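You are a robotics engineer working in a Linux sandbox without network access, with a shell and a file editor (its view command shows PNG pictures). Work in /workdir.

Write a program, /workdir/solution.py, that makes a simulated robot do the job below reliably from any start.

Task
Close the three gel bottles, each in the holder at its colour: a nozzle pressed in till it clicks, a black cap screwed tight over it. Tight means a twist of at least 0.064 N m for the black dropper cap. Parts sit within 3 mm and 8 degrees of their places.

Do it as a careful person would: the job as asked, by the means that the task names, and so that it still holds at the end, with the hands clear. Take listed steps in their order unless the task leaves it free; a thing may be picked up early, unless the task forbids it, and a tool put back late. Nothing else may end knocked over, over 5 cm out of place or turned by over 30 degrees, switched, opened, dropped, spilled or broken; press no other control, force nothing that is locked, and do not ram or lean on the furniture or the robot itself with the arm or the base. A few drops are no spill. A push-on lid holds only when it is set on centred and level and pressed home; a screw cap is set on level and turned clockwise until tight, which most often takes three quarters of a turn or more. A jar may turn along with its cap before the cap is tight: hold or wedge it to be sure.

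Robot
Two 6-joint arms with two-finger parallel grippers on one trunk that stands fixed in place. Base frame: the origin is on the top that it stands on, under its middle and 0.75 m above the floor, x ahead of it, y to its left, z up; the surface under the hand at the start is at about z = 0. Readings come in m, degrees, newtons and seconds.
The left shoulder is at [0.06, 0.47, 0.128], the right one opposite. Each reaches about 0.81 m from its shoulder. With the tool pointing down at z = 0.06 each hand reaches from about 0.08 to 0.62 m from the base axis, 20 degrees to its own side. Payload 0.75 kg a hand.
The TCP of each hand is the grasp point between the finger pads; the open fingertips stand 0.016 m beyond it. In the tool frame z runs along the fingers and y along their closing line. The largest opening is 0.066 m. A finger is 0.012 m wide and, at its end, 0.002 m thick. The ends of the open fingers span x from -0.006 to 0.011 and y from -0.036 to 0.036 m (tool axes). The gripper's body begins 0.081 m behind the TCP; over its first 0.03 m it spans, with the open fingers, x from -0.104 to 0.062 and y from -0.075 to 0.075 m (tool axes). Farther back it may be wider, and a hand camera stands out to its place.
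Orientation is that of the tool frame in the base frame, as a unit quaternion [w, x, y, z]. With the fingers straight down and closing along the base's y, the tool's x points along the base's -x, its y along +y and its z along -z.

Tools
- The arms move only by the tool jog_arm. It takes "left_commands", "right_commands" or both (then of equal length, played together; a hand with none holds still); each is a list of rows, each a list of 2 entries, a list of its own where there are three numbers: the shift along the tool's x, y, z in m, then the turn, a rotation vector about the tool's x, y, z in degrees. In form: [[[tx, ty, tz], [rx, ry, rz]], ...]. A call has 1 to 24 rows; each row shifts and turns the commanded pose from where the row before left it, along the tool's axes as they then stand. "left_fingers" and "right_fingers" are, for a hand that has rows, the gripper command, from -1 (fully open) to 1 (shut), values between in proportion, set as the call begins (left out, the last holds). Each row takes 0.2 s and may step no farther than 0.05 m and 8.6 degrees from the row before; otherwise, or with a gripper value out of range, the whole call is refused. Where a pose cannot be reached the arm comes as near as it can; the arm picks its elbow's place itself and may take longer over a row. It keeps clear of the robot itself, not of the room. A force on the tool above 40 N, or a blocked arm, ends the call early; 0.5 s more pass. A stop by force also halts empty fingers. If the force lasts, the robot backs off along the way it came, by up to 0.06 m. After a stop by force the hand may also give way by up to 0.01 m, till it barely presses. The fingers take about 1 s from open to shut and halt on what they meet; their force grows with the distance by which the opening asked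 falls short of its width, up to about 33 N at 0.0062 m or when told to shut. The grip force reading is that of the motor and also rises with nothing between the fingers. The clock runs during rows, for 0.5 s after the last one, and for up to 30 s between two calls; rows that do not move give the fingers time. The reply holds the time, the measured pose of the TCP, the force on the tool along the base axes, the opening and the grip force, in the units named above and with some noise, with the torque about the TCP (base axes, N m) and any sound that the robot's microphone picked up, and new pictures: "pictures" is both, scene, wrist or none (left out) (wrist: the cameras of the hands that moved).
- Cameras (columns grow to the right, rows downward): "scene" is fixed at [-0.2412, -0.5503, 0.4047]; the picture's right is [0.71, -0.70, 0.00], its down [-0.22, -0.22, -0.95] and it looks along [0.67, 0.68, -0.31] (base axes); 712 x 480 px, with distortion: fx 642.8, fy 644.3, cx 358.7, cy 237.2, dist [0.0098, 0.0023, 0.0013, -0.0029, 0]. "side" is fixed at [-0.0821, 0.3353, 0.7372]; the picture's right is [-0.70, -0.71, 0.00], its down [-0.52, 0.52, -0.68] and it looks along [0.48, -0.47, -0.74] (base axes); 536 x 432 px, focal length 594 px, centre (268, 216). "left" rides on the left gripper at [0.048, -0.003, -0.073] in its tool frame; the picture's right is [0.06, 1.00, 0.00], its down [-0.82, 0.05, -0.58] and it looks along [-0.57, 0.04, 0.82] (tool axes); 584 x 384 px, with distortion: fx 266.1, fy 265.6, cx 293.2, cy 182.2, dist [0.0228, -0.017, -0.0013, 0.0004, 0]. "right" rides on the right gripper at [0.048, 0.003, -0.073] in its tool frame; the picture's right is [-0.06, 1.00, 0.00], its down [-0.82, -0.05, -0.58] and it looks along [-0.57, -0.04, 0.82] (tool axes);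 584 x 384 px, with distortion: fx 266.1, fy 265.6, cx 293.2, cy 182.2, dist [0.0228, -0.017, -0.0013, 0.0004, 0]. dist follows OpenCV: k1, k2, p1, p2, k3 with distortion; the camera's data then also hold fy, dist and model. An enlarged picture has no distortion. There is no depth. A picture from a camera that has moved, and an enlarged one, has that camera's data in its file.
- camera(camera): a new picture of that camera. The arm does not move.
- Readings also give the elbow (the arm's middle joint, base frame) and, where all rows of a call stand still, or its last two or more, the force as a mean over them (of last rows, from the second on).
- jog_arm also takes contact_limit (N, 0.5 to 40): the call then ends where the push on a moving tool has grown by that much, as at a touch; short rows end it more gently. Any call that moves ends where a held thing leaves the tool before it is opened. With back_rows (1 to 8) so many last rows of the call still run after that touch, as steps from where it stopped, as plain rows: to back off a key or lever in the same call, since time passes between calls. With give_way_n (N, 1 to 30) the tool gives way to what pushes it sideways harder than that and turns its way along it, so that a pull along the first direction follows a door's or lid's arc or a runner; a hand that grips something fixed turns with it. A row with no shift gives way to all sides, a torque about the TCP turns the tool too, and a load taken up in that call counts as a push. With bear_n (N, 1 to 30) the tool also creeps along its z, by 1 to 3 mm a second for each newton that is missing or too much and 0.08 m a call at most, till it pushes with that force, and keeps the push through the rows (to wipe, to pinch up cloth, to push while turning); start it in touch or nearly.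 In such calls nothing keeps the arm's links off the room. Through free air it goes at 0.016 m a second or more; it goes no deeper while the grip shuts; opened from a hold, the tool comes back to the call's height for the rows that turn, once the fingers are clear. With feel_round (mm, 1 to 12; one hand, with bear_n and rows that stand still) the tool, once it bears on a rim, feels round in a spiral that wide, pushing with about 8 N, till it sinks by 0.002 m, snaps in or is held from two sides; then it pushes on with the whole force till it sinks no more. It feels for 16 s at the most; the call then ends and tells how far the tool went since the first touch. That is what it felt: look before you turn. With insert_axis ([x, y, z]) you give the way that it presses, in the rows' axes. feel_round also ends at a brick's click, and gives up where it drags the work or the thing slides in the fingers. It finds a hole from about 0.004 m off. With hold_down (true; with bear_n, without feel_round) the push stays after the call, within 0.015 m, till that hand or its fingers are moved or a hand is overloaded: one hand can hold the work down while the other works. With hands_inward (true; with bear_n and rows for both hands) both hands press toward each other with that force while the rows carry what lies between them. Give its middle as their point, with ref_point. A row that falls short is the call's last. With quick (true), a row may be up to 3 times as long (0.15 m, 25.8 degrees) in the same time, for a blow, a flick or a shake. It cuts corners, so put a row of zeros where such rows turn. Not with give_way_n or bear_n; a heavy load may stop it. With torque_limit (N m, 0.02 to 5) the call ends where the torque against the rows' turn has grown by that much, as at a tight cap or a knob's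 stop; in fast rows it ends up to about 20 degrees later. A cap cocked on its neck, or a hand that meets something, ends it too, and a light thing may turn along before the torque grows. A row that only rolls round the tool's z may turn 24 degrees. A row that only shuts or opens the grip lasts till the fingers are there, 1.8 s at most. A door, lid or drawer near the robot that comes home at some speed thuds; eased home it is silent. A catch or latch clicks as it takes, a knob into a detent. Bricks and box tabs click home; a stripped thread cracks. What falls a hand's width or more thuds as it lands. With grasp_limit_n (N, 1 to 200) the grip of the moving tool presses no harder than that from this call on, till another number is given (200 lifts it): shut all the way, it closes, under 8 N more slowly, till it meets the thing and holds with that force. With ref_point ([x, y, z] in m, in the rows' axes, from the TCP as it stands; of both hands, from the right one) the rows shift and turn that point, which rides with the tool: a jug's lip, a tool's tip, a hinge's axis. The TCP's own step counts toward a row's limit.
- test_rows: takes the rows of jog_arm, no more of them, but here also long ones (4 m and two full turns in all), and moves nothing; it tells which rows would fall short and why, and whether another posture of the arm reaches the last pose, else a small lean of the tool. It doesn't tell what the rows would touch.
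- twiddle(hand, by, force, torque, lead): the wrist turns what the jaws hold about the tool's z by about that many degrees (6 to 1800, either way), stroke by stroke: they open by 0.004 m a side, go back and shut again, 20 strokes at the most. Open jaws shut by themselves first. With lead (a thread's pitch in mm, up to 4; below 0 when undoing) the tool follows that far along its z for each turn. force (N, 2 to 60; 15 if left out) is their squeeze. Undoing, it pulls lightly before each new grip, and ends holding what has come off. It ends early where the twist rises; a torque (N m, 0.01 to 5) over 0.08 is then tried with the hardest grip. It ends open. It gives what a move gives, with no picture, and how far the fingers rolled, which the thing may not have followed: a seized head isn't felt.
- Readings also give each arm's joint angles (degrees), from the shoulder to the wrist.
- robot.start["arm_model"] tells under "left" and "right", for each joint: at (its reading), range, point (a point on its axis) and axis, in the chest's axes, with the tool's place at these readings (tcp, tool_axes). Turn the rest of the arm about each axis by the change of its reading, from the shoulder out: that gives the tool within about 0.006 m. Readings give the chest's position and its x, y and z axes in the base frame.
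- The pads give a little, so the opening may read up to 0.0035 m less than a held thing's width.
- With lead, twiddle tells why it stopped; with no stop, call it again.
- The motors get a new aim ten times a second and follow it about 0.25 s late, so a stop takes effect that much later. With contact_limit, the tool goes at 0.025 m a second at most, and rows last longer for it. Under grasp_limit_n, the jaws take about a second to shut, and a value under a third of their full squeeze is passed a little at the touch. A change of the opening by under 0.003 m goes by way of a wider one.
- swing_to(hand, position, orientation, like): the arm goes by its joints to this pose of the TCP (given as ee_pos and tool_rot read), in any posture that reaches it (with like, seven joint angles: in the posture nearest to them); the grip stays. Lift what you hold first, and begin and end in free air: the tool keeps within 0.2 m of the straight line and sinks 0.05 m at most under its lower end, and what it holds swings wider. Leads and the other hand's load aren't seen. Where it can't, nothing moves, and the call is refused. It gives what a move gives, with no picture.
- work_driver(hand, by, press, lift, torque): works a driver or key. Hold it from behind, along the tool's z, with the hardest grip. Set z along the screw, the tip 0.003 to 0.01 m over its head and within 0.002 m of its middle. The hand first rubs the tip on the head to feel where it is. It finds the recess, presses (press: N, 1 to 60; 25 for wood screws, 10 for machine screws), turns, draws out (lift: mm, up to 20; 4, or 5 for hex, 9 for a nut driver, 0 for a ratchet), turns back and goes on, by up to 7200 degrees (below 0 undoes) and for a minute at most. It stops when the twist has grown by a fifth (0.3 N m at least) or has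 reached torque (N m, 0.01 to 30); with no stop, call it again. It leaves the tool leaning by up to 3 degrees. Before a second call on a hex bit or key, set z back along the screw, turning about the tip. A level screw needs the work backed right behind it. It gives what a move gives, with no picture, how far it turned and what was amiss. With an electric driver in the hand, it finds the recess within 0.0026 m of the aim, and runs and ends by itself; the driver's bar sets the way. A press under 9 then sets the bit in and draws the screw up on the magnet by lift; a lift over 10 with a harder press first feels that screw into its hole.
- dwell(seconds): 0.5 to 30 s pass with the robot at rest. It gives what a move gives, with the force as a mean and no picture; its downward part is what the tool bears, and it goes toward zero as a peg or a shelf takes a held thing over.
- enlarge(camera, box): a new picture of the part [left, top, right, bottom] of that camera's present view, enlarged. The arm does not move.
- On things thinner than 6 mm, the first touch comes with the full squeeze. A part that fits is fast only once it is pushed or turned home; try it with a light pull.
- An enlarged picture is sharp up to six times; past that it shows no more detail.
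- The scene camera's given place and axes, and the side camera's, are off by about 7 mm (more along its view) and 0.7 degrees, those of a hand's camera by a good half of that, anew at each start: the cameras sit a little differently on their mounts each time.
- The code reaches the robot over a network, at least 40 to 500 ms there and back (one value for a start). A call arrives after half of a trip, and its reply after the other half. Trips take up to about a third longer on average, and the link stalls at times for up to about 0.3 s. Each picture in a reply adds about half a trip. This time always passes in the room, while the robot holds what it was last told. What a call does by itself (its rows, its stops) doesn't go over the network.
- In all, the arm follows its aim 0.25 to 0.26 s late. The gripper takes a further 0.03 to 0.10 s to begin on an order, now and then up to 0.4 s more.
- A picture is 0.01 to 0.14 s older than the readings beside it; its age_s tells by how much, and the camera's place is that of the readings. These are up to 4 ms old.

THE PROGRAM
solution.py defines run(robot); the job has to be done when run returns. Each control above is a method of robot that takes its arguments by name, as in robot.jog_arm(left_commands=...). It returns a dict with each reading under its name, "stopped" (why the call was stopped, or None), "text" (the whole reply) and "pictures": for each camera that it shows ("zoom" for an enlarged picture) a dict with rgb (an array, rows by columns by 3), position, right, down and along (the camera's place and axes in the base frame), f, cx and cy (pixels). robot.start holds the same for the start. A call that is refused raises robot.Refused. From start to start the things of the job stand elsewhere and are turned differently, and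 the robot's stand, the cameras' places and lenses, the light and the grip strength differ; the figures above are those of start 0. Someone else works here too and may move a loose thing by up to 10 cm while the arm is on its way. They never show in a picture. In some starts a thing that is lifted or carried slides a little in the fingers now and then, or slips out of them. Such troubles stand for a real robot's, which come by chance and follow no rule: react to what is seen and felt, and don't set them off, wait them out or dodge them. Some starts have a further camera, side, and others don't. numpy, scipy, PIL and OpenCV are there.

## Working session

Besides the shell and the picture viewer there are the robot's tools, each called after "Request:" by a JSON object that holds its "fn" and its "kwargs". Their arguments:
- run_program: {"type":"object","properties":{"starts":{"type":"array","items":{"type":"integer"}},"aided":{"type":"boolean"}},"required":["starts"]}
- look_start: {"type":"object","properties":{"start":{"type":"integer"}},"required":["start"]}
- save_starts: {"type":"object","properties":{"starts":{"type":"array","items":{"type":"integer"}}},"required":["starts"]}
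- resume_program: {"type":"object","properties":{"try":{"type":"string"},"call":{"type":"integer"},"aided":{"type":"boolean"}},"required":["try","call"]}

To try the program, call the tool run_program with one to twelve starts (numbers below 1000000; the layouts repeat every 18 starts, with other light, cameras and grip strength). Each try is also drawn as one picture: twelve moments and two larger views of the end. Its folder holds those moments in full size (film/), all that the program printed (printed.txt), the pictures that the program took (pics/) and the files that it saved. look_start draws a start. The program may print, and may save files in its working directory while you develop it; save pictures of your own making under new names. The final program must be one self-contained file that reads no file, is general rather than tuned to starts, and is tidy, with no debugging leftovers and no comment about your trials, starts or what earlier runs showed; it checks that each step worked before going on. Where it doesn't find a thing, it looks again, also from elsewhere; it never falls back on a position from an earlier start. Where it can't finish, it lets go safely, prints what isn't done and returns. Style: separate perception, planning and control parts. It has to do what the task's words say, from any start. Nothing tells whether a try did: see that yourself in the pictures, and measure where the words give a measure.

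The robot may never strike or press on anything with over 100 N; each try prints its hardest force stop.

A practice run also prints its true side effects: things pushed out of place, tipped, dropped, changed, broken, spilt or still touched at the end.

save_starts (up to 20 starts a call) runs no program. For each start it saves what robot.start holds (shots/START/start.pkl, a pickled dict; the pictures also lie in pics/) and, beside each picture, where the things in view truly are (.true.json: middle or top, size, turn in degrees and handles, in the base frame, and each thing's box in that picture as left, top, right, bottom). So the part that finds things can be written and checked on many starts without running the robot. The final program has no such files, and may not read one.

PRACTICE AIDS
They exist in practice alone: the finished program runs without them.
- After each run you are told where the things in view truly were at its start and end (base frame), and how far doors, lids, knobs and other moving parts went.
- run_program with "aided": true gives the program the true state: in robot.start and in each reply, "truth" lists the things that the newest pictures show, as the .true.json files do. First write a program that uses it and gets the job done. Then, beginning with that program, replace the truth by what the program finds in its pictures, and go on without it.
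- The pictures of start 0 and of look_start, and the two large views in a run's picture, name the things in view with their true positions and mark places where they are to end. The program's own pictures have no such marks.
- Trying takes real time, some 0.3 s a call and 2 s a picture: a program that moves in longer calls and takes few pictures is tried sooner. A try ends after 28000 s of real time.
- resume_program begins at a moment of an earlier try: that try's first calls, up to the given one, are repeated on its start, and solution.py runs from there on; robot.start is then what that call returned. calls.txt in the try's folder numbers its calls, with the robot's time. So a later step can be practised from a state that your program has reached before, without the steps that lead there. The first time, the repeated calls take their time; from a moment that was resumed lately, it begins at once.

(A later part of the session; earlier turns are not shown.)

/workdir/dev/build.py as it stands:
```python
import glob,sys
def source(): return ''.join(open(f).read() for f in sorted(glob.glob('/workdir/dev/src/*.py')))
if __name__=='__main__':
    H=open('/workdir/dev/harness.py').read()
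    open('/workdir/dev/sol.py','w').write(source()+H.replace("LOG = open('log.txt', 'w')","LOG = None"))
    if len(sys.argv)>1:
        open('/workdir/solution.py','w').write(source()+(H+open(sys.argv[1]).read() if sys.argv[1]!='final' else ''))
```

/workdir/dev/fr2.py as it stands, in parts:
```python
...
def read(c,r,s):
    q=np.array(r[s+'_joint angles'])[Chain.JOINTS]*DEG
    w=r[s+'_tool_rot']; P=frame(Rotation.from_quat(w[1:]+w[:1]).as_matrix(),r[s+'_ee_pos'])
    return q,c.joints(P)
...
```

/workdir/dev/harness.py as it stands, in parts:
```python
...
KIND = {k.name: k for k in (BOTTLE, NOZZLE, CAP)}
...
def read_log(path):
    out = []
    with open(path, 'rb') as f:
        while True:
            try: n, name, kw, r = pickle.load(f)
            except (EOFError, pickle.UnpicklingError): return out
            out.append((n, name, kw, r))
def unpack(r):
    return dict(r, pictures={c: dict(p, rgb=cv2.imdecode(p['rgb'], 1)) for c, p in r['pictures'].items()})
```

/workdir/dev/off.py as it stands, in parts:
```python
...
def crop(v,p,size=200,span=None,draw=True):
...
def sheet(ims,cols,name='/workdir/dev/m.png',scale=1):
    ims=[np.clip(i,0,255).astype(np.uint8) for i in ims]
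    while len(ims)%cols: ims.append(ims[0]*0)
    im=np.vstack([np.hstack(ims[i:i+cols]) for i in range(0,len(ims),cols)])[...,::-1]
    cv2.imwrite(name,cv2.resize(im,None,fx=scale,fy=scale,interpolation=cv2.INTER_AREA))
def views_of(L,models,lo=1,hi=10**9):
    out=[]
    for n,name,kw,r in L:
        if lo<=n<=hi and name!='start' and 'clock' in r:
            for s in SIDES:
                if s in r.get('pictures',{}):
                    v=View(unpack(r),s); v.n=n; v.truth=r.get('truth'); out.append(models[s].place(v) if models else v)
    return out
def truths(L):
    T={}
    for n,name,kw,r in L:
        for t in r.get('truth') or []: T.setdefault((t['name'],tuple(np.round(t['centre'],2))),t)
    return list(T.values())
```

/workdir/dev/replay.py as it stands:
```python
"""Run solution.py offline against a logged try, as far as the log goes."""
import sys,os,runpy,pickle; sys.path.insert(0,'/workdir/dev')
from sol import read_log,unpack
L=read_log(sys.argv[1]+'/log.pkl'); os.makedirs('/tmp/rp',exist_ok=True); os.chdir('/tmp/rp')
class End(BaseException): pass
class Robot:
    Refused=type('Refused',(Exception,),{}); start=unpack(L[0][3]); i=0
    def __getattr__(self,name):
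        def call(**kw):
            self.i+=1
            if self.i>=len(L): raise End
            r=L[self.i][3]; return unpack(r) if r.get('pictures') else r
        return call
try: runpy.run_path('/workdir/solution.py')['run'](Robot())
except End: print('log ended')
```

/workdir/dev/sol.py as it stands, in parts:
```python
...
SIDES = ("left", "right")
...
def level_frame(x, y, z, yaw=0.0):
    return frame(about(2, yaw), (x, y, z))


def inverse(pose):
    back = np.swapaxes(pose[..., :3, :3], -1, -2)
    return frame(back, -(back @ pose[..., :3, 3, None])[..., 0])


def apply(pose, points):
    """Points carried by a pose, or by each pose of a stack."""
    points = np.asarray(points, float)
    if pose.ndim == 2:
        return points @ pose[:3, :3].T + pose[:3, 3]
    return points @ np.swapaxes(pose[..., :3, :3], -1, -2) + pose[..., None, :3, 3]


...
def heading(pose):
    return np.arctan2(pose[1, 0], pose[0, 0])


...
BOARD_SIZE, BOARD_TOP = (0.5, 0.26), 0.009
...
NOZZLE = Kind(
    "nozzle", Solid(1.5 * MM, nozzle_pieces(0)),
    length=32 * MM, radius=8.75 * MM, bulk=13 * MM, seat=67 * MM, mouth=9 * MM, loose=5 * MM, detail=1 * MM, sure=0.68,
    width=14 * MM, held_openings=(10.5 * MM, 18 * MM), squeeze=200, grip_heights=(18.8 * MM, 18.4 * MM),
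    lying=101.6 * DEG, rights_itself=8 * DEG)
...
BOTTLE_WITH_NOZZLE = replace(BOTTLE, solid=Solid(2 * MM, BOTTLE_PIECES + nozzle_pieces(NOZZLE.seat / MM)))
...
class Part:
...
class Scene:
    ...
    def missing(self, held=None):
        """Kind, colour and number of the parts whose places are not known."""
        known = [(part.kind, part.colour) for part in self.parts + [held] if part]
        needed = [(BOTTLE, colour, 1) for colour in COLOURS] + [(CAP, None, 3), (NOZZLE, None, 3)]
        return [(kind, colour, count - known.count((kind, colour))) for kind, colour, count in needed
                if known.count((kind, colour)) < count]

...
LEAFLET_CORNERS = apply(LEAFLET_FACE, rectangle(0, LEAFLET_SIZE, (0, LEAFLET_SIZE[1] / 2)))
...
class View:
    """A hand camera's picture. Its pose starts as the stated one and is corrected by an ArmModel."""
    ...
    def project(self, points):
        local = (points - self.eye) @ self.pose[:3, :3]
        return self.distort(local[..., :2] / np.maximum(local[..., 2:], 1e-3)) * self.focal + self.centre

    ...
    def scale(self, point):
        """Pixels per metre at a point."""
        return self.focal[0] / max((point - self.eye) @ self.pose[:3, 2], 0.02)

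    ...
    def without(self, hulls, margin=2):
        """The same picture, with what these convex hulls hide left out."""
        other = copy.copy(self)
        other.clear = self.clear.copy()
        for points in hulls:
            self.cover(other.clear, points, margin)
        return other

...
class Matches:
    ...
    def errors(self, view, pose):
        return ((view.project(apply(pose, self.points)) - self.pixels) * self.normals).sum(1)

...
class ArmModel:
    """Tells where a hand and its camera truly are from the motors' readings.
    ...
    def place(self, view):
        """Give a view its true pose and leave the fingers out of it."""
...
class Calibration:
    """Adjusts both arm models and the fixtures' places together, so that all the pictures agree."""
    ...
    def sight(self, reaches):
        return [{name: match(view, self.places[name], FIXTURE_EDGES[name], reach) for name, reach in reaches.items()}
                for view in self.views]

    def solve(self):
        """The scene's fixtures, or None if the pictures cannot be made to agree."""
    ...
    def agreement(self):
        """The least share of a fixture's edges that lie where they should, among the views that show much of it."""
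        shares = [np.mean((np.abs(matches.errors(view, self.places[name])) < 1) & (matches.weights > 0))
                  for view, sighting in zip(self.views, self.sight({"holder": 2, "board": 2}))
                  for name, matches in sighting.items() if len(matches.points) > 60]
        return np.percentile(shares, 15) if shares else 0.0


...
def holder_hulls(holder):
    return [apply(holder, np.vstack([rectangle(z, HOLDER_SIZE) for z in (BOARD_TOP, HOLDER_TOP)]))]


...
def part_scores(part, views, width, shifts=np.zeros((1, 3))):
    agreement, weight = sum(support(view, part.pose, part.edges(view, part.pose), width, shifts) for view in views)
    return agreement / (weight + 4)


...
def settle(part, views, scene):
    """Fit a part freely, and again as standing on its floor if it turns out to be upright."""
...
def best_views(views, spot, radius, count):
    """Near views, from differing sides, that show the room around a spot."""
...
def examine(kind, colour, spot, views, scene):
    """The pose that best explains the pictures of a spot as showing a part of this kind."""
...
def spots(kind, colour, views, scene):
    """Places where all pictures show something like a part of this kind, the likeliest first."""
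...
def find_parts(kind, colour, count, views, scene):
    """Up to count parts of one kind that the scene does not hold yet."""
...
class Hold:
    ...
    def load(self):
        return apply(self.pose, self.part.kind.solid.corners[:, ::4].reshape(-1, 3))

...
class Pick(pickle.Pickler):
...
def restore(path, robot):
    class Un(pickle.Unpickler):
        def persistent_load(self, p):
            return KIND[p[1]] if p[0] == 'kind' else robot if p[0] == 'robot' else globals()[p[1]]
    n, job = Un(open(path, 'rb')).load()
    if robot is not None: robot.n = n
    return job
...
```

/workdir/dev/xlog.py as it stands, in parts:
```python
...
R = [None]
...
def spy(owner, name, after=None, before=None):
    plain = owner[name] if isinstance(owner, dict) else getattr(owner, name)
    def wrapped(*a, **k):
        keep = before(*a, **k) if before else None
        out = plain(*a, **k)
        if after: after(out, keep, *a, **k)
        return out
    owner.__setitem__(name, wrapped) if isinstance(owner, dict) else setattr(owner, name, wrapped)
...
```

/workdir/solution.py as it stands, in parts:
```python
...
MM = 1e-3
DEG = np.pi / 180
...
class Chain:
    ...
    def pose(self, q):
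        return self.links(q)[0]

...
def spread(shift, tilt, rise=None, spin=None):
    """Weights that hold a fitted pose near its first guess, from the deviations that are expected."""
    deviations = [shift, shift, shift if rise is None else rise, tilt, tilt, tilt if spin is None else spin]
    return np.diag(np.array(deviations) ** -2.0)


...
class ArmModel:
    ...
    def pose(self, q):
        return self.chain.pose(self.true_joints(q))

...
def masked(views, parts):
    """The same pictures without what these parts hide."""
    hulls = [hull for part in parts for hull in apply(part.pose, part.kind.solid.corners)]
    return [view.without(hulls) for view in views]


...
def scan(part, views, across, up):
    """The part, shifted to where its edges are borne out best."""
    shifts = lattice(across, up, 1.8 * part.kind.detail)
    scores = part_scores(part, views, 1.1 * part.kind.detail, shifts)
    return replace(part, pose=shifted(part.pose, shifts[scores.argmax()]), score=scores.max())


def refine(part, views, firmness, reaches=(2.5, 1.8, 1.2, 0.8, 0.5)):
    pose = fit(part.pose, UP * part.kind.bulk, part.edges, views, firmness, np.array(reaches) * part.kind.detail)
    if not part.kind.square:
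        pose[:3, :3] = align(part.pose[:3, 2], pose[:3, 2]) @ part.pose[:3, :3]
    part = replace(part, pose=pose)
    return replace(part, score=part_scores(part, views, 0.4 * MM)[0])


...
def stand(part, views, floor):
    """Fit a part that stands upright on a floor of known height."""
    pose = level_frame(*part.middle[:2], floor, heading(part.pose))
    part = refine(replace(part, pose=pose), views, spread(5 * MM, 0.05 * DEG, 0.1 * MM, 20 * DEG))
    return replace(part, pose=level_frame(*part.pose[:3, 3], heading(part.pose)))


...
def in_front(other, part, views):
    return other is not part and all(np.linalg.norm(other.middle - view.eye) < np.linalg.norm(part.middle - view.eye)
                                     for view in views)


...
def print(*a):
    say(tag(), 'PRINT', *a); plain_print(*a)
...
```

```bash
cd /workdir; cat >> dev/harness.py <<'E'
IMAGES = {}
class CasePick(Pick):
    def persistent_id(self, o):
        if isinstance(o, np.ndarray) and o.shape[:2] == (384, 584):
            return ('image', IMAGES[id(o)][0]) if o.ndim == 3 else ('mask', cv2.imencode('.png', o)[1].tobytes())
        if isinstance(o, Kind) and o is not KIND[o.name]: return ('kind', 'bwn')
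        return super().persistent_id(o)
def read_cases(run, names=None):
    import io
    L = {n: r for n, name, kw, r in read_log(run + '/log.pkl')}; cache = {}
    class Un(pickle.Unpickler):
        def persistent_load(self, p):
            if p[0] == 'image':
                if p[1] not in cache: cache[p[1]] = View(unpack(L[p[1][0]]), p[1][1]).image
                return cache[p[1]]
            if p[0] == 'mask': return cv2.imdecode(np.frombuffer(p[1], np.uint8), 0)
            return BOTTLE_WITH_NOZZLE if p == ('kind', 'bwn') else KIND[p[1]] if p[0] == 'kind' else globals()[p[1]]
    for n, name, _, blob in read_log(run + '/cases.pkl'):
        if names is None or name in names:
            if len(cache) > 70: cache.clear()
            yield n, name, Un(io.BytesIO(blob)).load(), L[n].get('truth')
E
python3 - <<'E'
s=open('/workdir/dev/xlog.py').read()
s+='''
import io, weakref
CASES = open('cases.pkl', 'wb')
def seen_view(out, keep, arm):
    out.n = R[0].n; IMAGES[id(out.image)] = ((R[0].n, arm.side),)
spy(Arm, 'look', seen_view)
def case(name):
    def dump(*a, **k):
        f = io.BytesIO(); CasePick(f).dump(a); pickle.dump((R[0].n, name, None, f.getvalue()), CASES); CASES.flush()
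    spy(G, name, before=dump)
for name in ('track_holder', 'confirm', 'review', 'in_hand', 'track_stack'): case(name)
'''
open('/workdir/dev/xlog.py','w').write(s)
s=open('/workdir/dev/replay.py').read()
s=s.replace("os.makedirs('/tmp/rp',exist_ok=True); os.chdir('/tmp/rp')","D='/tmp/rp/'+os.path.basename(sys.argv[1]); os.makedirs(D,exist_ok=True); os.chdir(D)")
open('/workdir/dev/replay.py','w').write(s)
E
python3 dev/build.py dev/xlog.py; rm -rf /tmp/rp; export OMP_NUM_THREADS=1
time (ls -d /workdir/runs/017_start7{20,23,27,30,34} | xargs -P2 -n1 python3 dev/replay.py); for n in 720 723 727 730 734; do tail -2 /tmp/rp/017_start$n/log.txt | cut -c1-150; cp /tmp/rp/017_start$n/cases.pkl runs/017_start$n/; done; ls -la runs/017*/cases.pkl
```

```text
Looking again: the nozzle is not where it was.
All three bottles are closed.
All three bottles are closed.
All three bottles are closed.
Looking again: the holder is not where it was.
Looking again: the holder is not where it was.
Looking again: the holder is not where it was.
Looking again: the holder is not where it was.
Looking again: the left arm stopped: stopped in row 8 (left hand): the held thing left the tool; the commanded pose is now the measured one.
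Looking again: the left arm stopped: stopped in row 8 (left hand): the held thing left the tool; the commanded pose is now the measured one.
Looking again: the holder is not where it was.
Looking again: the nozzle is not where it was.
Looking again: a nozzle is missing.
All three bottles are closed.
Looking again: the left arm stopped: stopped in row 2 (left hand): the force on the tool changed by as much as was asked; the commanded pose now lies on the row's line, as far along as the tool got.
Looking again: the left arm cannot reach.
Looking again: the left arm cannot reach.
Looking again: the left arm cannot reach.
Looking again: the left arm stopped: stopped in row 2 (left hand): the force on the tool changed by as much as was asked; the commanded pose now lies on the row's line, as far along as the tool got.
Looking again: the left arm cannot reach.
Looking again: the left arm cannot reach.
Looking again: the left arm cannot reach.
Looking again: the left arm cannot reach.
Looking again: the left arm cannot reach.
Trying another way to leave: the left arm cannot reach.
Trying another way to leave: the left arm cannot reach.
Not done: the red bottle is not in the holder; the red bottle has no nozzle clicked in; the red bottle has no cap screwed tight; the green bottle is not in the holder; the green bottle has no nozzle clicked in; the green bottle has no cap screwed tight; the blue bottle is not in the holder; the blue bottle has no nozzle clicked in; the blue bottle has no cap screwed tight.
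1230   2868 PRINT All three bottles are closed.
1230   2868 END cpu 258
 802   1474 PRINT All three bottles are closed.
 802   1474 END cpu 73
 863   1550 PRINT All three bottles are closed.
 863   1550 END cpu 92
 724   1330 PRINT All three bottles are closed.
 724   1330 END cpu 66
 107    257 PRINT Not done: the red bottle is not in the holder; the red bottle has no nozzle clicked in; the red bottle has no cap screwed tight; the
 107    257 END cpu 40
-rw-r--r-- 1 agent agent 1548882 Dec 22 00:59 runs/017_start720/cases.pkl
-rw-r--r-- 1 agent agent  388539 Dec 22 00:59 runs/017_start723/cases.pkl
-rw-r--r-- 1 agent agent  378422 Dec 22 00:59 runs/017_start727/cases.pkl
-rw-r--r-- 1 agent agent  319793 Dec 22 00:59 runs/017_start730/cases.pkl
-rw-r--r-- 1 agent agent  199556 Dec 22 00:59 runs/017_start734/cases.pkl
real	4m39.542s
user	8m46.309s
sys	0m2.800s
```

```bash
cd /workdir; for d in runs/017_*; do echo $d $(ls $d/pics/*.png | wc -l) $(stat -c %y $d/solution.py | cut -c12-19) $(stat -c %y $d/ck_43.pkl 2>/dev/null| cut -c12-19) $(stat -c %y $d/log.txt | cut -c12-19) $(stat -c %y $d/film.png | cut -c12-19); done
cat > dev/t.py <<'E'
from off import *
ims=[]
for run in sorted(glob.glob('/workdir/runs/017*')):
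    if not os.path.exists(run+'/cases.pkl'): continue
    for n,name,(part,views,scene),T in read_cases(run,['confirm']):
        vs=masked(views, [other for other in scene.parts if in_front(other, part, views)])
        f=scan(part, vs, 3 * part.kind.detail, 0)
        f=stand(f, vs, part.pose[2, 3]) if part.upright else refine(f, vs, spread(3 * MM, 3 * DEG, 0.7 * MM))
        if f.score<.7:
            print(run[-3:],n,part,round(f.score,2),(f.middle-part.middle)*1000)
            ims+=[crop(vs[0],f,280,draw=False),crop(vs[0],f,280)]
sheet(ims,6)
E
OMP_NUM_THREADS=1 python3 dev/t.py
```

```text
runs/017_start720 218 23:28:07 00:43:46 00:00:00
runs/017_start723 94 23:28:30 23:31:49 00:07:37 00:00:00
runs/017_start727 93 23:28:08 23:32:01 00:10:10 00:00:00
runs/017_start730 77 23:28:08 23:31:49 00:05:07 00:00:00
runs/017_start731 60 23:28:08 23:35:07 00:00:00
runs/017_start734 34 23:28:30 23:32:05 23:34:48 00:00:00
720 555 nozzle 0.55 [-0.27  0.63  0.05]
720 573 nozzle 0.55 [-0.08  0.51 -0.15]
723 76 green bottle 0.63 [ 0.17 -0.88 -0.03]
723 251 nozzle 0.04 [ 2.32 -2.13  0.  ]
723 262 nozzle 0.61 [0.12 0.74 0.01]
723 639 cap 0.57 [ 0.71  0.78 -0.65]
730 75 blue bottle 0.63 [-0.46 -0.9  -0.01]
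730 545 cap 0.56 [ 1.68  1.11 -0.88]
```

View /workdir/dev/m.png

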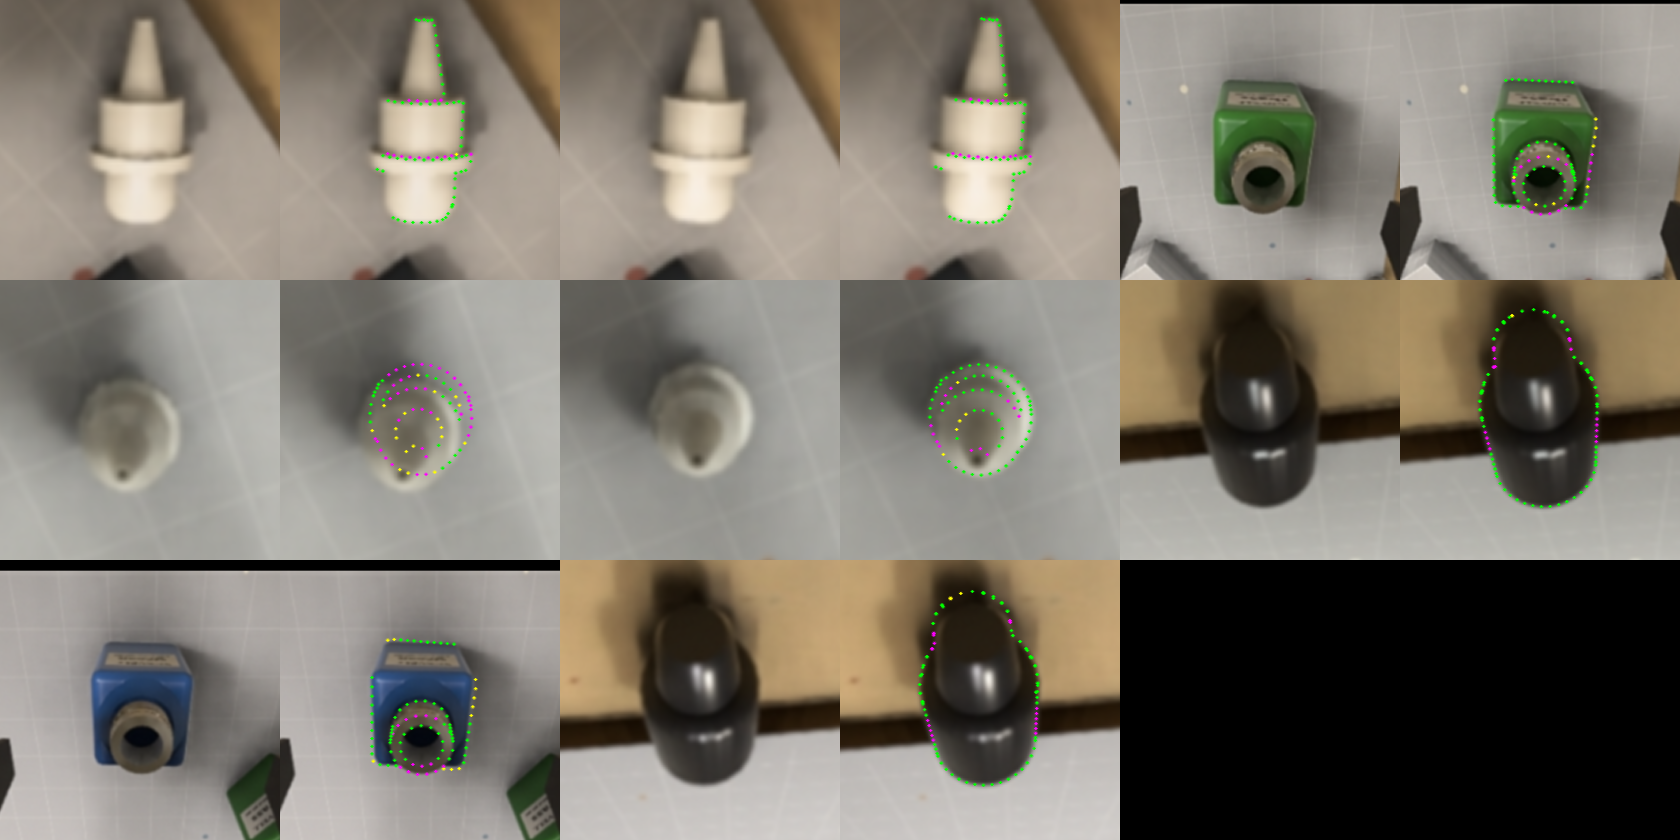

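```bash
cd /workdir; cat > dev/t.py <<'E'
from off import *
run='/workdir/runs/017_start720'
ims=[]
for n,name,(scene,views,*held),T in read_cases(run,['review']):
    if n>73: break
    vs=masked(views,scene.parts)
    fixtures=holder_hulls(scene.holder)+[apply(scene.leaflet, LEAFLET_CORNERS)]
    S=list(itertools.islice(spots(NOZZLE,None,[v.without(fixtures) for v in vs],scene),12)); print(n,(np.array(S)*1000).round().tolist())
    for xy in ((.374,-.111),(.478,-.100)):
        p=Part(NOZZLE,None,level_frame(*xy,BOARD_TOP)); near=best_views(vs,p.middle,NOZZLE.length/3,4)
        q=settle(scan(p,near,3e-3,0),near,scene); sh=replace(q,shaded=True)
        e=examine(NOZZLE,None,p.middle,vs,scene)
        print(xy,q.middle*1000,q.score,'shaded',part_scores(sh,near,.4e-3),'examine',e.middle*1000,e.score,[round(v.scale(p.middle)) for v in near])
        for v in near: ims+=[crop(v,q,200,draw=False),crop(v,q,200)]
sheet(ims,8)
E
OMP_NUM_THREADS=1 python3 dev/t.py
```

```text
43 [[468.0, 20.0, 25.0], [480.0, -72.0, 7.0], [356.0, 152.0, 25.0], [480.0, -100.0, 25.0], [440.0, 76.0, 25.0], [440.0, 176.0, 7.0], [480.0, 168.0, 7.0], [456.0, 180.0, 7.0], [460.0, 120.0, 25.0], [452.0, -52.0, 25.0], [484.0, -12.0, 7.0], [404.0, 112.0, 25.0]]
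(0.374, -0.111) [ 374.05 -110.74   22.22] 0.7174747617868388 shaded [0.7] examine [ 374.06 -110.74   22.21] 0.7164865189675231 [1076, 1068, 1003, 891]
(0.478, -0.1) [477.66 -99.64  22.08] 0.5449842371710812 shaded [0.78] examine [477.66 -99.65  22.08] 0.5459548253980705 [749, 659, 620, 672]
73 [[480.0, -100.0, 25.0], [356.0, 152.0, 25.0], [428.0, 160.0, 25.0], [480.0, -76.0, 7.0], [480.0, -28.0, 7.0], [480.0, -56.0, 7.0], [400.0, 172.0, 25.0], [680.0, 168.0, 16.0], [476.0, 156.0, 7.0], [608.0, 164.0, 25.0], [440.0, 84.0, 16.0], [652.0, 168.0, 16.0]]
(0.374, -0.111) [ 373.87 -110.6    22.23] 0.7180499605267687 shaded [0.68] examine [ 373.9  -110.59   22.23] 0.7178804379963801 [1142, 1076, 1003, 948]
(0.478, -0.1) [477.81 -99.69  22.14] 0.6489273745995172 shaded [0.7] examine [477.87 -99.73  22.14] 0.6531773989641613 [1018, 826, 749, 672]
```

View /workdir/dev/m.png

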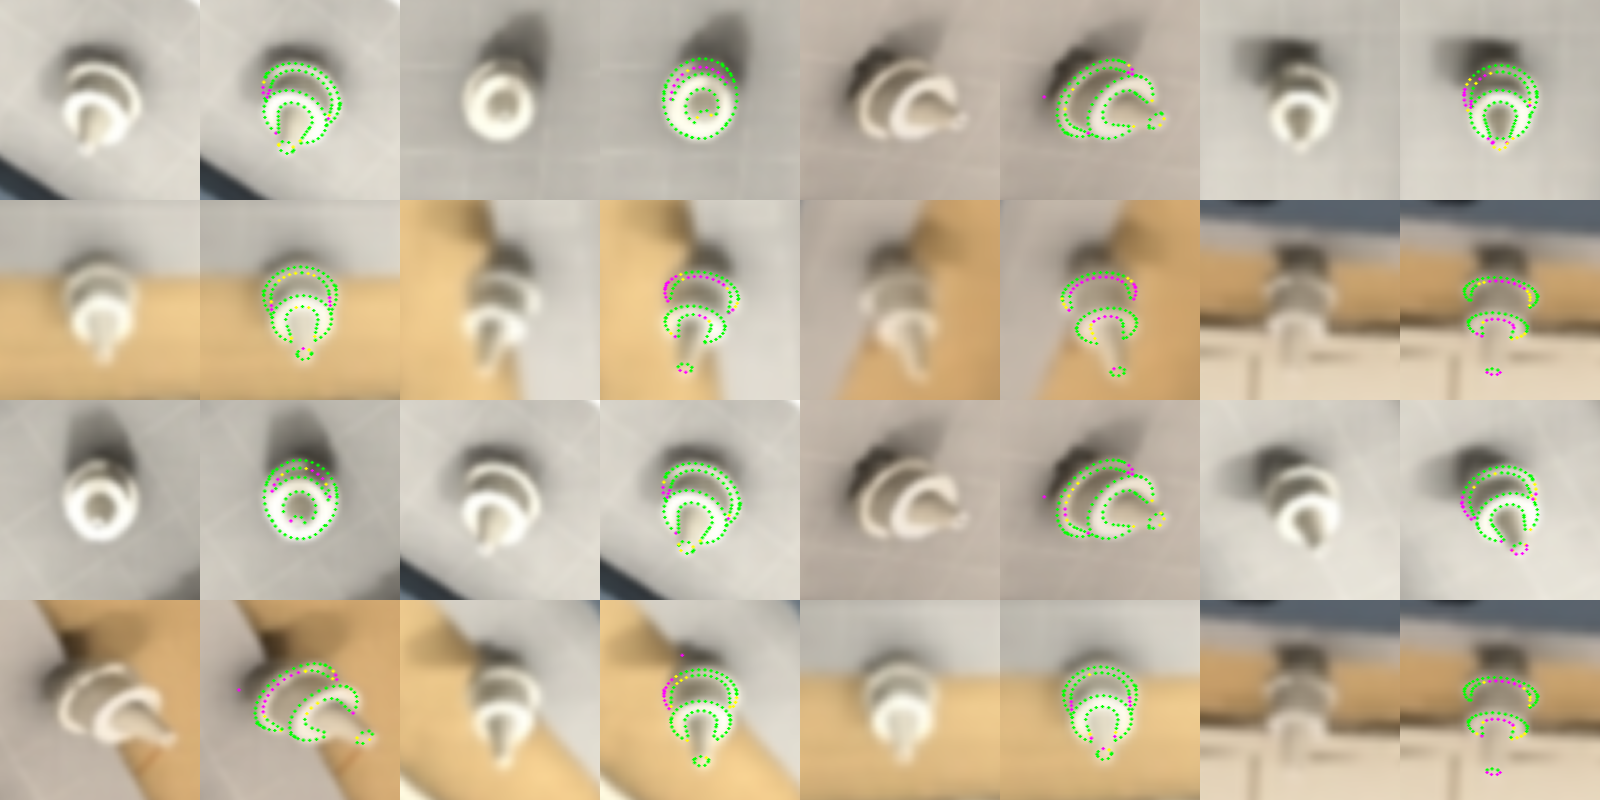

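```bash
cd /workdir; ls -t dev/*.py | head -30 | tr '\n' ' '; echo; for d in runs/*; do [ -f $d/log.pkl ] && echo -n "$(basename $d):$(du -m $d/log.pkl | cut -f1):$(ls $d/pics/*.png 2>/dev/null| wc -l) "; done; echo; cat dev/t_plan.py | head -30
```

```text
dev/t.py dev/sol.py dev/replay.py dev/xlog.py dev/harness.py dev/t_exp.py dev/t_slack.py dev/t_plan.py dev/off.py dev/x6.py dev/t_lag.py dev/x5.py dev/xc.py dev/x4.py dev/x3.py dev/x2.py dev/t_route.py dev/build.py dev/x1.py dev/o.py dev/t_parts.py dev/draw.py dev/t_cal.py dev/geo4.py dev/geo3.py dev/geo2.py dev/fing2.py dev/fing1.py dev/cal1.py dev/fr2.py 
004_start0:24:36 004_start17:24:36 004_start4:24:36 005_start6:23:27 006_start108:13:19 006_start109:13:19 006_start110:13:19 006_start111:13:19 006_start112:13:19 006_start113:13:19 006_start114:13:19 006_start115:13:19 006_start116:13:19 006_start117:13:19 006_start118:13:19 006_start119:13:19 007_start120:13:19 007_start121:13:19 007_start122:13:19 007_start123:13:19 007_start124:13:19 007_start125:13:19 008_start216:7:24 008_start227:8:24 008_start230:2:4 009_start227:7:22 010_start227:2:4 010_start233:2:4 011_start216:2:4 011_start227:2:4 011_start230:2:4 011_start233:2:4 012_start216:2:4 012_start227:2:4 012_start230:2:4 012_start233:2:4 013_start227:6:19 014_start227:10:31 015_start361:8:24 015_start363:8:24 015_start367:7:24 015_start370:8:24 015_start371:8:24 015_start374:8:24 016_start367:46:156 016_start370:39:128 016_start371:27:88 017_start720:66:218 017_start723:30:94 017_start727:29:93 017_start730:24:77 017_start731:19:60 017_start734:11:34 
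from off import *
C=pickle.load(open('dev/t_cal.pkl','rb')); F=sorted(C)
for i in map(int,sys.argv[1:]):
    models,_,old=C[F[i]]; sc=Scene(old.holder,old.board,old.leaflet); sc.loose=[Part(KIND[k],c,p,s) for k,c,p,s in pickle.load(open(f'dev/parts_{i}.pkl','rb'))]
    sc.loose=[p for p in sc.loose if p.middle[1]>-.45]
    parked={s:frame(DOWN,(.24,g*.4,.26)) for s,g in zip(SIDES,(1,-1))}; out=[]; t0=time.process_time()
    for kind in KINDS:
        for c,p in zip(sc.lacking(kind),[p for p in sc.loose if p.kind is kind]):
            c=p.colour or c; seat=sc.seat(kind,c); txt=kind.name[0]+':'
            for n in range(4):
                P=Planner(models,sc,p,c,parked); m=P.next_move()
                if m is None: txt+='NONE'; break
                g=grip_pose(kind,np.array(m.slant)); a=p.pose@frame(about(2,m.spin))@g; b=m.target@g; M=models[m.side]
                load=apply(inverse(g),kind.solid.corners[:,::4].reshape(-1,3))
                r=route(M,Room(sc,[p]),M.joints(shifted(a,UP*HOVER)),M.joints(shifted(b,UP*HOVER)),kind.width,load)
                txt+=f"{m.side[0]}{m.cost:.1f}"+(f"/{m.slant/DEG:.0f}>{lean(m.target)/DEG:.0f}" if not m.last else '')+('' if r else 'NOROUTE')+('' if P.resting_place(m.side,g) is not None else 'NOREST')+','
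                p.pose=m.target if lean(m.target)>.5 else level_frame(*m.target[:3,3],heading(m.target))
                if m.last:
                    if kind is CAP: txt+=str((np.array(stroke_range(M,Room(sc,[p]+sc.stacks[c]),M.joints(b),ready_opening(CAP)))/DEG).round().astype(int))
                    break
            p.pose=seat; sc.loose.remove(p); sc.stacks[c].append(p); out.append(txt)
    print(F[i][14:17],' '.join(out),round(time.process_time()-t0),flush=True)
```

```bash
cd /workdir; cat dev/t_cal.py dev/t_parts.py
```

```text
import sys,pickle,glob,time; sys.path.insert(0,'/workdir/dev')
from sol import *
np.set_printoptions(precision=2,suppress=True,linewidth=170)
def load(f):
    L=pickle.load(open(f,'rb')); truth={}
    for n,k,r in L:
        for t in r.get('truth',[]): truth.setdefault((t['name'],tuple(np.round(t['centre'],2))),t)
    views=[View(r,s) for n,k,r in L[1:] for s in SIDES if s in r.get('pictures',{}) and 'clock' in r]
    return {s:ArmModel(L[0][2],s) for s in SIDES},views,list(truth.values())
if __name__=='__main__':
    out={}
    F=sorted(glob.glob('runs/00[67]_*/log.pkl'))
    for f in F[:int(sys.argv[1])]:
        models,views,truth=load(f); t0=time.process_time(); c=Calibration(models,views); t1=time.process_time(); sc=c.solve()
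        T={k:[t for t in truth if k in t['name']][0] for k in ('holder','board','leaflet')}
        if sc is None: print(f,'FAILED'); continue
        G=level_frame(*T['holder']['centre'][:2],0,T['holder']['yaw']*DEG)@inverse(sc.holder)
        er=lambda P,t:np.r_[(P[:2,3]-t['centre'][:2])*1000,wrap(heading(P)-t['yaw']*DEG)/DEG].round(1)
        print(f[9:17],er(sc.holder,T['holder']),er(G@sc.board,T['board']),er(G@sc.leaflet@level_frame(0,.0965,0),T['leaflet']) if sc.leaflet is not None else None,'ls',round(fixture_score('leaflet',sc.leaflet,views),2) if sc.leaflet is not None else 0,'agr',c.agreement().round(2),'wob',(c.wobble[:,:3].std()*1000).round(2),(c.wobble[:,3:].std()/DEG).round(3),models['left'].mount_error[:3]*1000,[round(float(m.weights.mean()),2) for m in c.fingers.values()],round(t1-t0,1),round(time.process_time()-t1,1))
        out[f]=(models,[v.pose for v in views],sc)
    pickle.dump(out,open('dev/t_cal.pkl','wb'))
import sys,pickle,glob,time; sys.path.insert(0,'/workdir/dev')
from t_cal import *
C=pickle.load(open('dev/t_cal.pkl','rb')); F=sorted(C)
def get(f):
    _,views,truth=load(f); models,poses,sc=C[f]
    for v,P in zip(views,poses): models[v.side].place(v); v.pose=P
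    return models,views,sc,truth
def gauge(sc,truth):
    t=[t for t in truth if 'board' in t['name']][0]; h=[t for t in truth if 'holder' in t['name']][0]
    return level_frame(*t['centre'][:2],0,t['yaw']*DEG)@inverse(sc.board)
def report(parts,truth,G):
    out=[]
    for t in truth:
        if not any(k in t['name'] for k in('gel','nozzle','cap')): continue
        c=[p for p in parts if p.kind.name in t['name'] and (p.colour or '') in t['name']]
        p=min(c,key=lambda p:np.linalg.norm(apply(G@p.pose,UP*p.kind.length/2)-t['centre']),default=None)
        e=(apply(G@p.pose,UP*p.kind.length/2)-t['centre'])*1000 if p else np.ones(3)*999
        bad=np.linalg.norm(e)>4 or abs(lean(p.pose)/DEG-t['tilt'])>5
        out.append(f"{t['name'].split()[-1][0]}{p.score if p else 0:.2f}"+(f"/{t['tilt']}:{lean(p.pose)/DEG if p else 0:.0f}" if t['tilt'] or bad else '')+(f" BAD{e.round(0)}" if bad else ''))
    return ' '.join(out)
if __name__=='__main__':
    res={}
    for i in map(int,sys.argv[1:]):
        f=F[i]; models,views,sc,truth=get(f); t0=time.process_time()
        for kind,col,n in [(BOTTLE,c,1) for c in COLOURS]+[(CAP,None,3),(NOZZLE,None,3)]: sc.parts+=find_parts(kind,col,n,views,sc)
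        print(i,report(sc.parts,truth,gauge(sc,truth)),'t',round(time.process_time()-t0,1),flush=True)
        pickle.dump([(p.kind.name,p.colour,p.pose,p.score) for p in sc.parts],open(f'dev/parts_{i}.pkl','wb'))
```

```bash
cd /workdir; cat > dev/surveys.py <<'E'
from off import *
import t_cal
def raw(run):
    if run[-12:-9] in ('006','007'):
        return t_cal.load(run+'/log.pkl')
    L=read_log(run+'/log.pkl'); start=unpack(L[0][3]); models={s:ArmModel(start,s) for s in SIDES}
    V=views_of(L,None)[:20]
    return models,V,truths([l for l in L if l[0]<=V[-1].n])
def get(run):
    models,poses,sc,G=restore('/workdir/dev/sv/'+run[-12:]+'.pkl',None)
    _,views,truth=raw(run)
    for v,P in zip(views,poses): models[v.side].place(v); v.pose=P
    for t in truth: t['at']=apply(inverse(G),t['centre'])
    return models,views,sc,truth
RUNS=[r for p in ('006_*','007_*','008_start216','009_*','015_*','017_start7[23][0347]') for r in sorted(glob.glob('/workdir/runs/'+p))]
if __name__=='__main__':
    os.makedirs('/workdir/dev/sv',exist_ok=True)
    for run in RUNS[int(sys.argv[1])::2]:
        models,views,truth=raw(run); c=Calibration(models,views); sc=c.solve()
        t=[t for t in truth if 'board' in t['name']]
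        if sc is None or not t: print(run,'skip',sc is None); continue
        t=t[0]; G=level_frame(*t['centre'][:2],0,t['yaw']*DEG)@inverse(sc.board)
        for kind,col,n in sc.missing():
            if kind is not NOZZLE: sc.loose+=find_parts(kind,col,n,views,sc)
        with open('/workdir/dev/sv/'+run[-12:]+'.pkl','wb') as f: Pick(f).dump((0,(models,[v.pose for v in views],sc,G)))
        print(run[-12:],round(c.agreement(),2),[round(p.score,2) for p in sc.loose],flush=True)
E
export OMP_NUM_THREADS=1; cd dev; (python3 surveys.py 0 > s0.txt & python3 surveys.py 1 > s1.txt; wait); cat s0.txt s1.txt | sed 's/np.float64//g'
```

```text
006_start108 0.93 [(0.92), (0.86), (0.92), (0.98), (0.98), (0.92)]
006_start110 0.9 [(0.86), (0.82), (0.88), (0.98), (0.98), (0.9)]
006_start112 0.9 [(0.88), (0.77), (0.89), (0.98), (0.98), (0.97)]
006_start114 0.84 [(0.85), (0.82), (0.9), (0.98), (0.98), (0.91)]
006_start116 0.84 [(0.87), (0.67), (0.9), (0.98), (0.98), (0.98)]
006_start118 0.85 [(0.85), (0.79), (0.88), (0.97), (0.96), (0.89)]
007_start120 0.9 [(0.86), (0.81), (0.73), (0.98), (0.98), (0.97)]
007_start122 0.78 [(0.91), (0.87), (0.92), (0.98), (0.98), (0.98)]
007_start124 0.84 [(0.89), (0.84), (0.79), (0.98), (0.98), (0.81)]
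008_start216 0.79 [(0.88), (0.83), (0.86), (0.98), (0.98), (0.95)]
015_start361 0.72 [(0.88), (0.91), (0.7), (0.98), (0.96), (0.96)]
015_start367 0.79 [(0.8), (0.82), (0.91), (0.98), (0.98), (0.97)]
015_start371 0.7 [(0.89), (0.78), (0.82), (0.98), (0.95), (0.92)]
017_start720 0.8 [(0.86), (0.83), (0.85), (0.98), (0.98), (0.95)]
017_start727 0.81 [(0.9), (0.82), (0.93), (0.98), (0.98), (0.98)]
017_start734 0.74 [(0.86), (0.86), (0.88), (0.98), (0.98), (0.91)]
006_start109 0.86 [(0.88), (0.83), (0.9), (0.98), (0.98), (0.94)]
006_start111 0.79 [(0.91), (0.87), (0.89), (0.98), (0.98), (0.95)]
006_start113 0.88 [(0.88), (0.85), (0.91), (0.98), (0.98), (0.97)]
006_start115 0.89 [(0.93), (0.76), (0.92), (0.98), (0.98), (0.98)]
006_start117 0.87 [(0.73), (0.86), (0.9), (0.98), (0.98), (0.79)]
006_start119 0.75 [(0.87), (0.89), (0.93), (0.98), (0.98), (0.89)]
/workdir/runs/007_start121 skip True
007_start123 0.88 [(0.89), (0.91), (0.94), (0.98), (0.98), (0.97)]
007_start125 0.86 [(0.85), (0.89), (0.85), (0.98), (0.98), (0.92)]Traceback (most recent call last):
  File "/workdir/dev/surveys.py", line 19, in <module>
    models,views,truth=raw(run); c=Calibration(models,views); sc=c.solve()
                       ~~~^^^^^
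  File "/workdir/dev/surveys.py", line 6, in raw
    L=read_log(run+'/log.pkl'); start=unpack(L[0][3]); models={s:ArmModel(start,s) for s in SIDES}
                                                                 ~~~~~~~~^^^^^^^^^
  File "/workdir/dev/sol.py", line 685, in __init__
    self.stated_mount = View(start, side).stated_mount
                        ~~~~^^^^^^^^^^^^^
  File "/workdir/dev/sol.py", line 500, in __init__
    picture = reply["pictures"][side]
              ~~~~~~~~~~~~~~~~~^^^^^^
KeyError: 'right'
```

```bash
cd /workdir/dev; sed -i "s/'009_\*',//; s/for run in RUNS\[int(sys.argv\[1\])::2\]:/for run in [r for r in RUNS if not os.path.exists('\/workdir\/dev\/sv\/'+r[-12:]+'.pkl')][int(sys.argv[1])::2]:/" surveys.py; export OMP_NUM_THREADS=1; (python3 surveys.py 0 > s0.txt & python3 surveys.py 1 > s1.txt; wait); cat s0.txt s1.txt | sed 's/np.float64//g'
cat > t.py <<'E'
from surveys import *
models,V,truth=raw('/workdir/runs/007_start121')
c=Calibration(models,V); sc=c.solve()
print({k:(p[:2,3],heading(p)/DEG) for k,p in c.places.items()}, c.agreement(),[(t['name'],t['centre'],t['yaw']) for t in truth if 'board' in t['name'] or 'holder' in t['name']])
ims=[]
for v,s in zip(V,c.sight({'holder':2,'board':2})):
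    im=v.image.clip(0,255).astype(np.uint8).copy()
    for name,m in s.items():
        e=m.errors(v,c.places[name]); px=v.project(apply(c.places[name],m.points))
        for u,ee,w in zip(px,e,m.weights): cv2.circle(im,(int(u[0]*16),int(u[1]*16)),20,(0,255,0) if abs(ee)<1 and w>0 else (255,0,255),-1,cv2.LINE_AA,4)
    ims.append(im)
sheet(ims[:20],4,scale=.6)
E
python3 t.py
```

```text
/workdir/runs/007_start121 skip True
015_start370 0.74 [(0.9), (0.78), (0.91), (0.98), (0.94), (0.91)]
017_start723 0.75 [(0.89), (0.84), (0.9), (0.98), (0.98), (0.93)]
015_start363 0.75 [(0.89), (0.86), (0.89), (0.98), (0.98), (0.94)]
015_start374 0.77 [(0.77), (0.86), (0.85), (0.98), (0.98), (0.89)]
017_start730 0.71 [(0.9), (0.79), (0.91), (0.98), (0.95), (0.95)]
{'holder': (array([ 0.14, -0.  ]), np.float64(-92.16504118009247)), 'board': (array([ 0.19, -0.  ]), np.float64(-92.01942792249018))} 0.15643210555250137 [('bottle holder', [0.156, 0.0, 0.022], -90.0), ('grey project board', [0.205, 0.0, 0.011], -90.0)]
```

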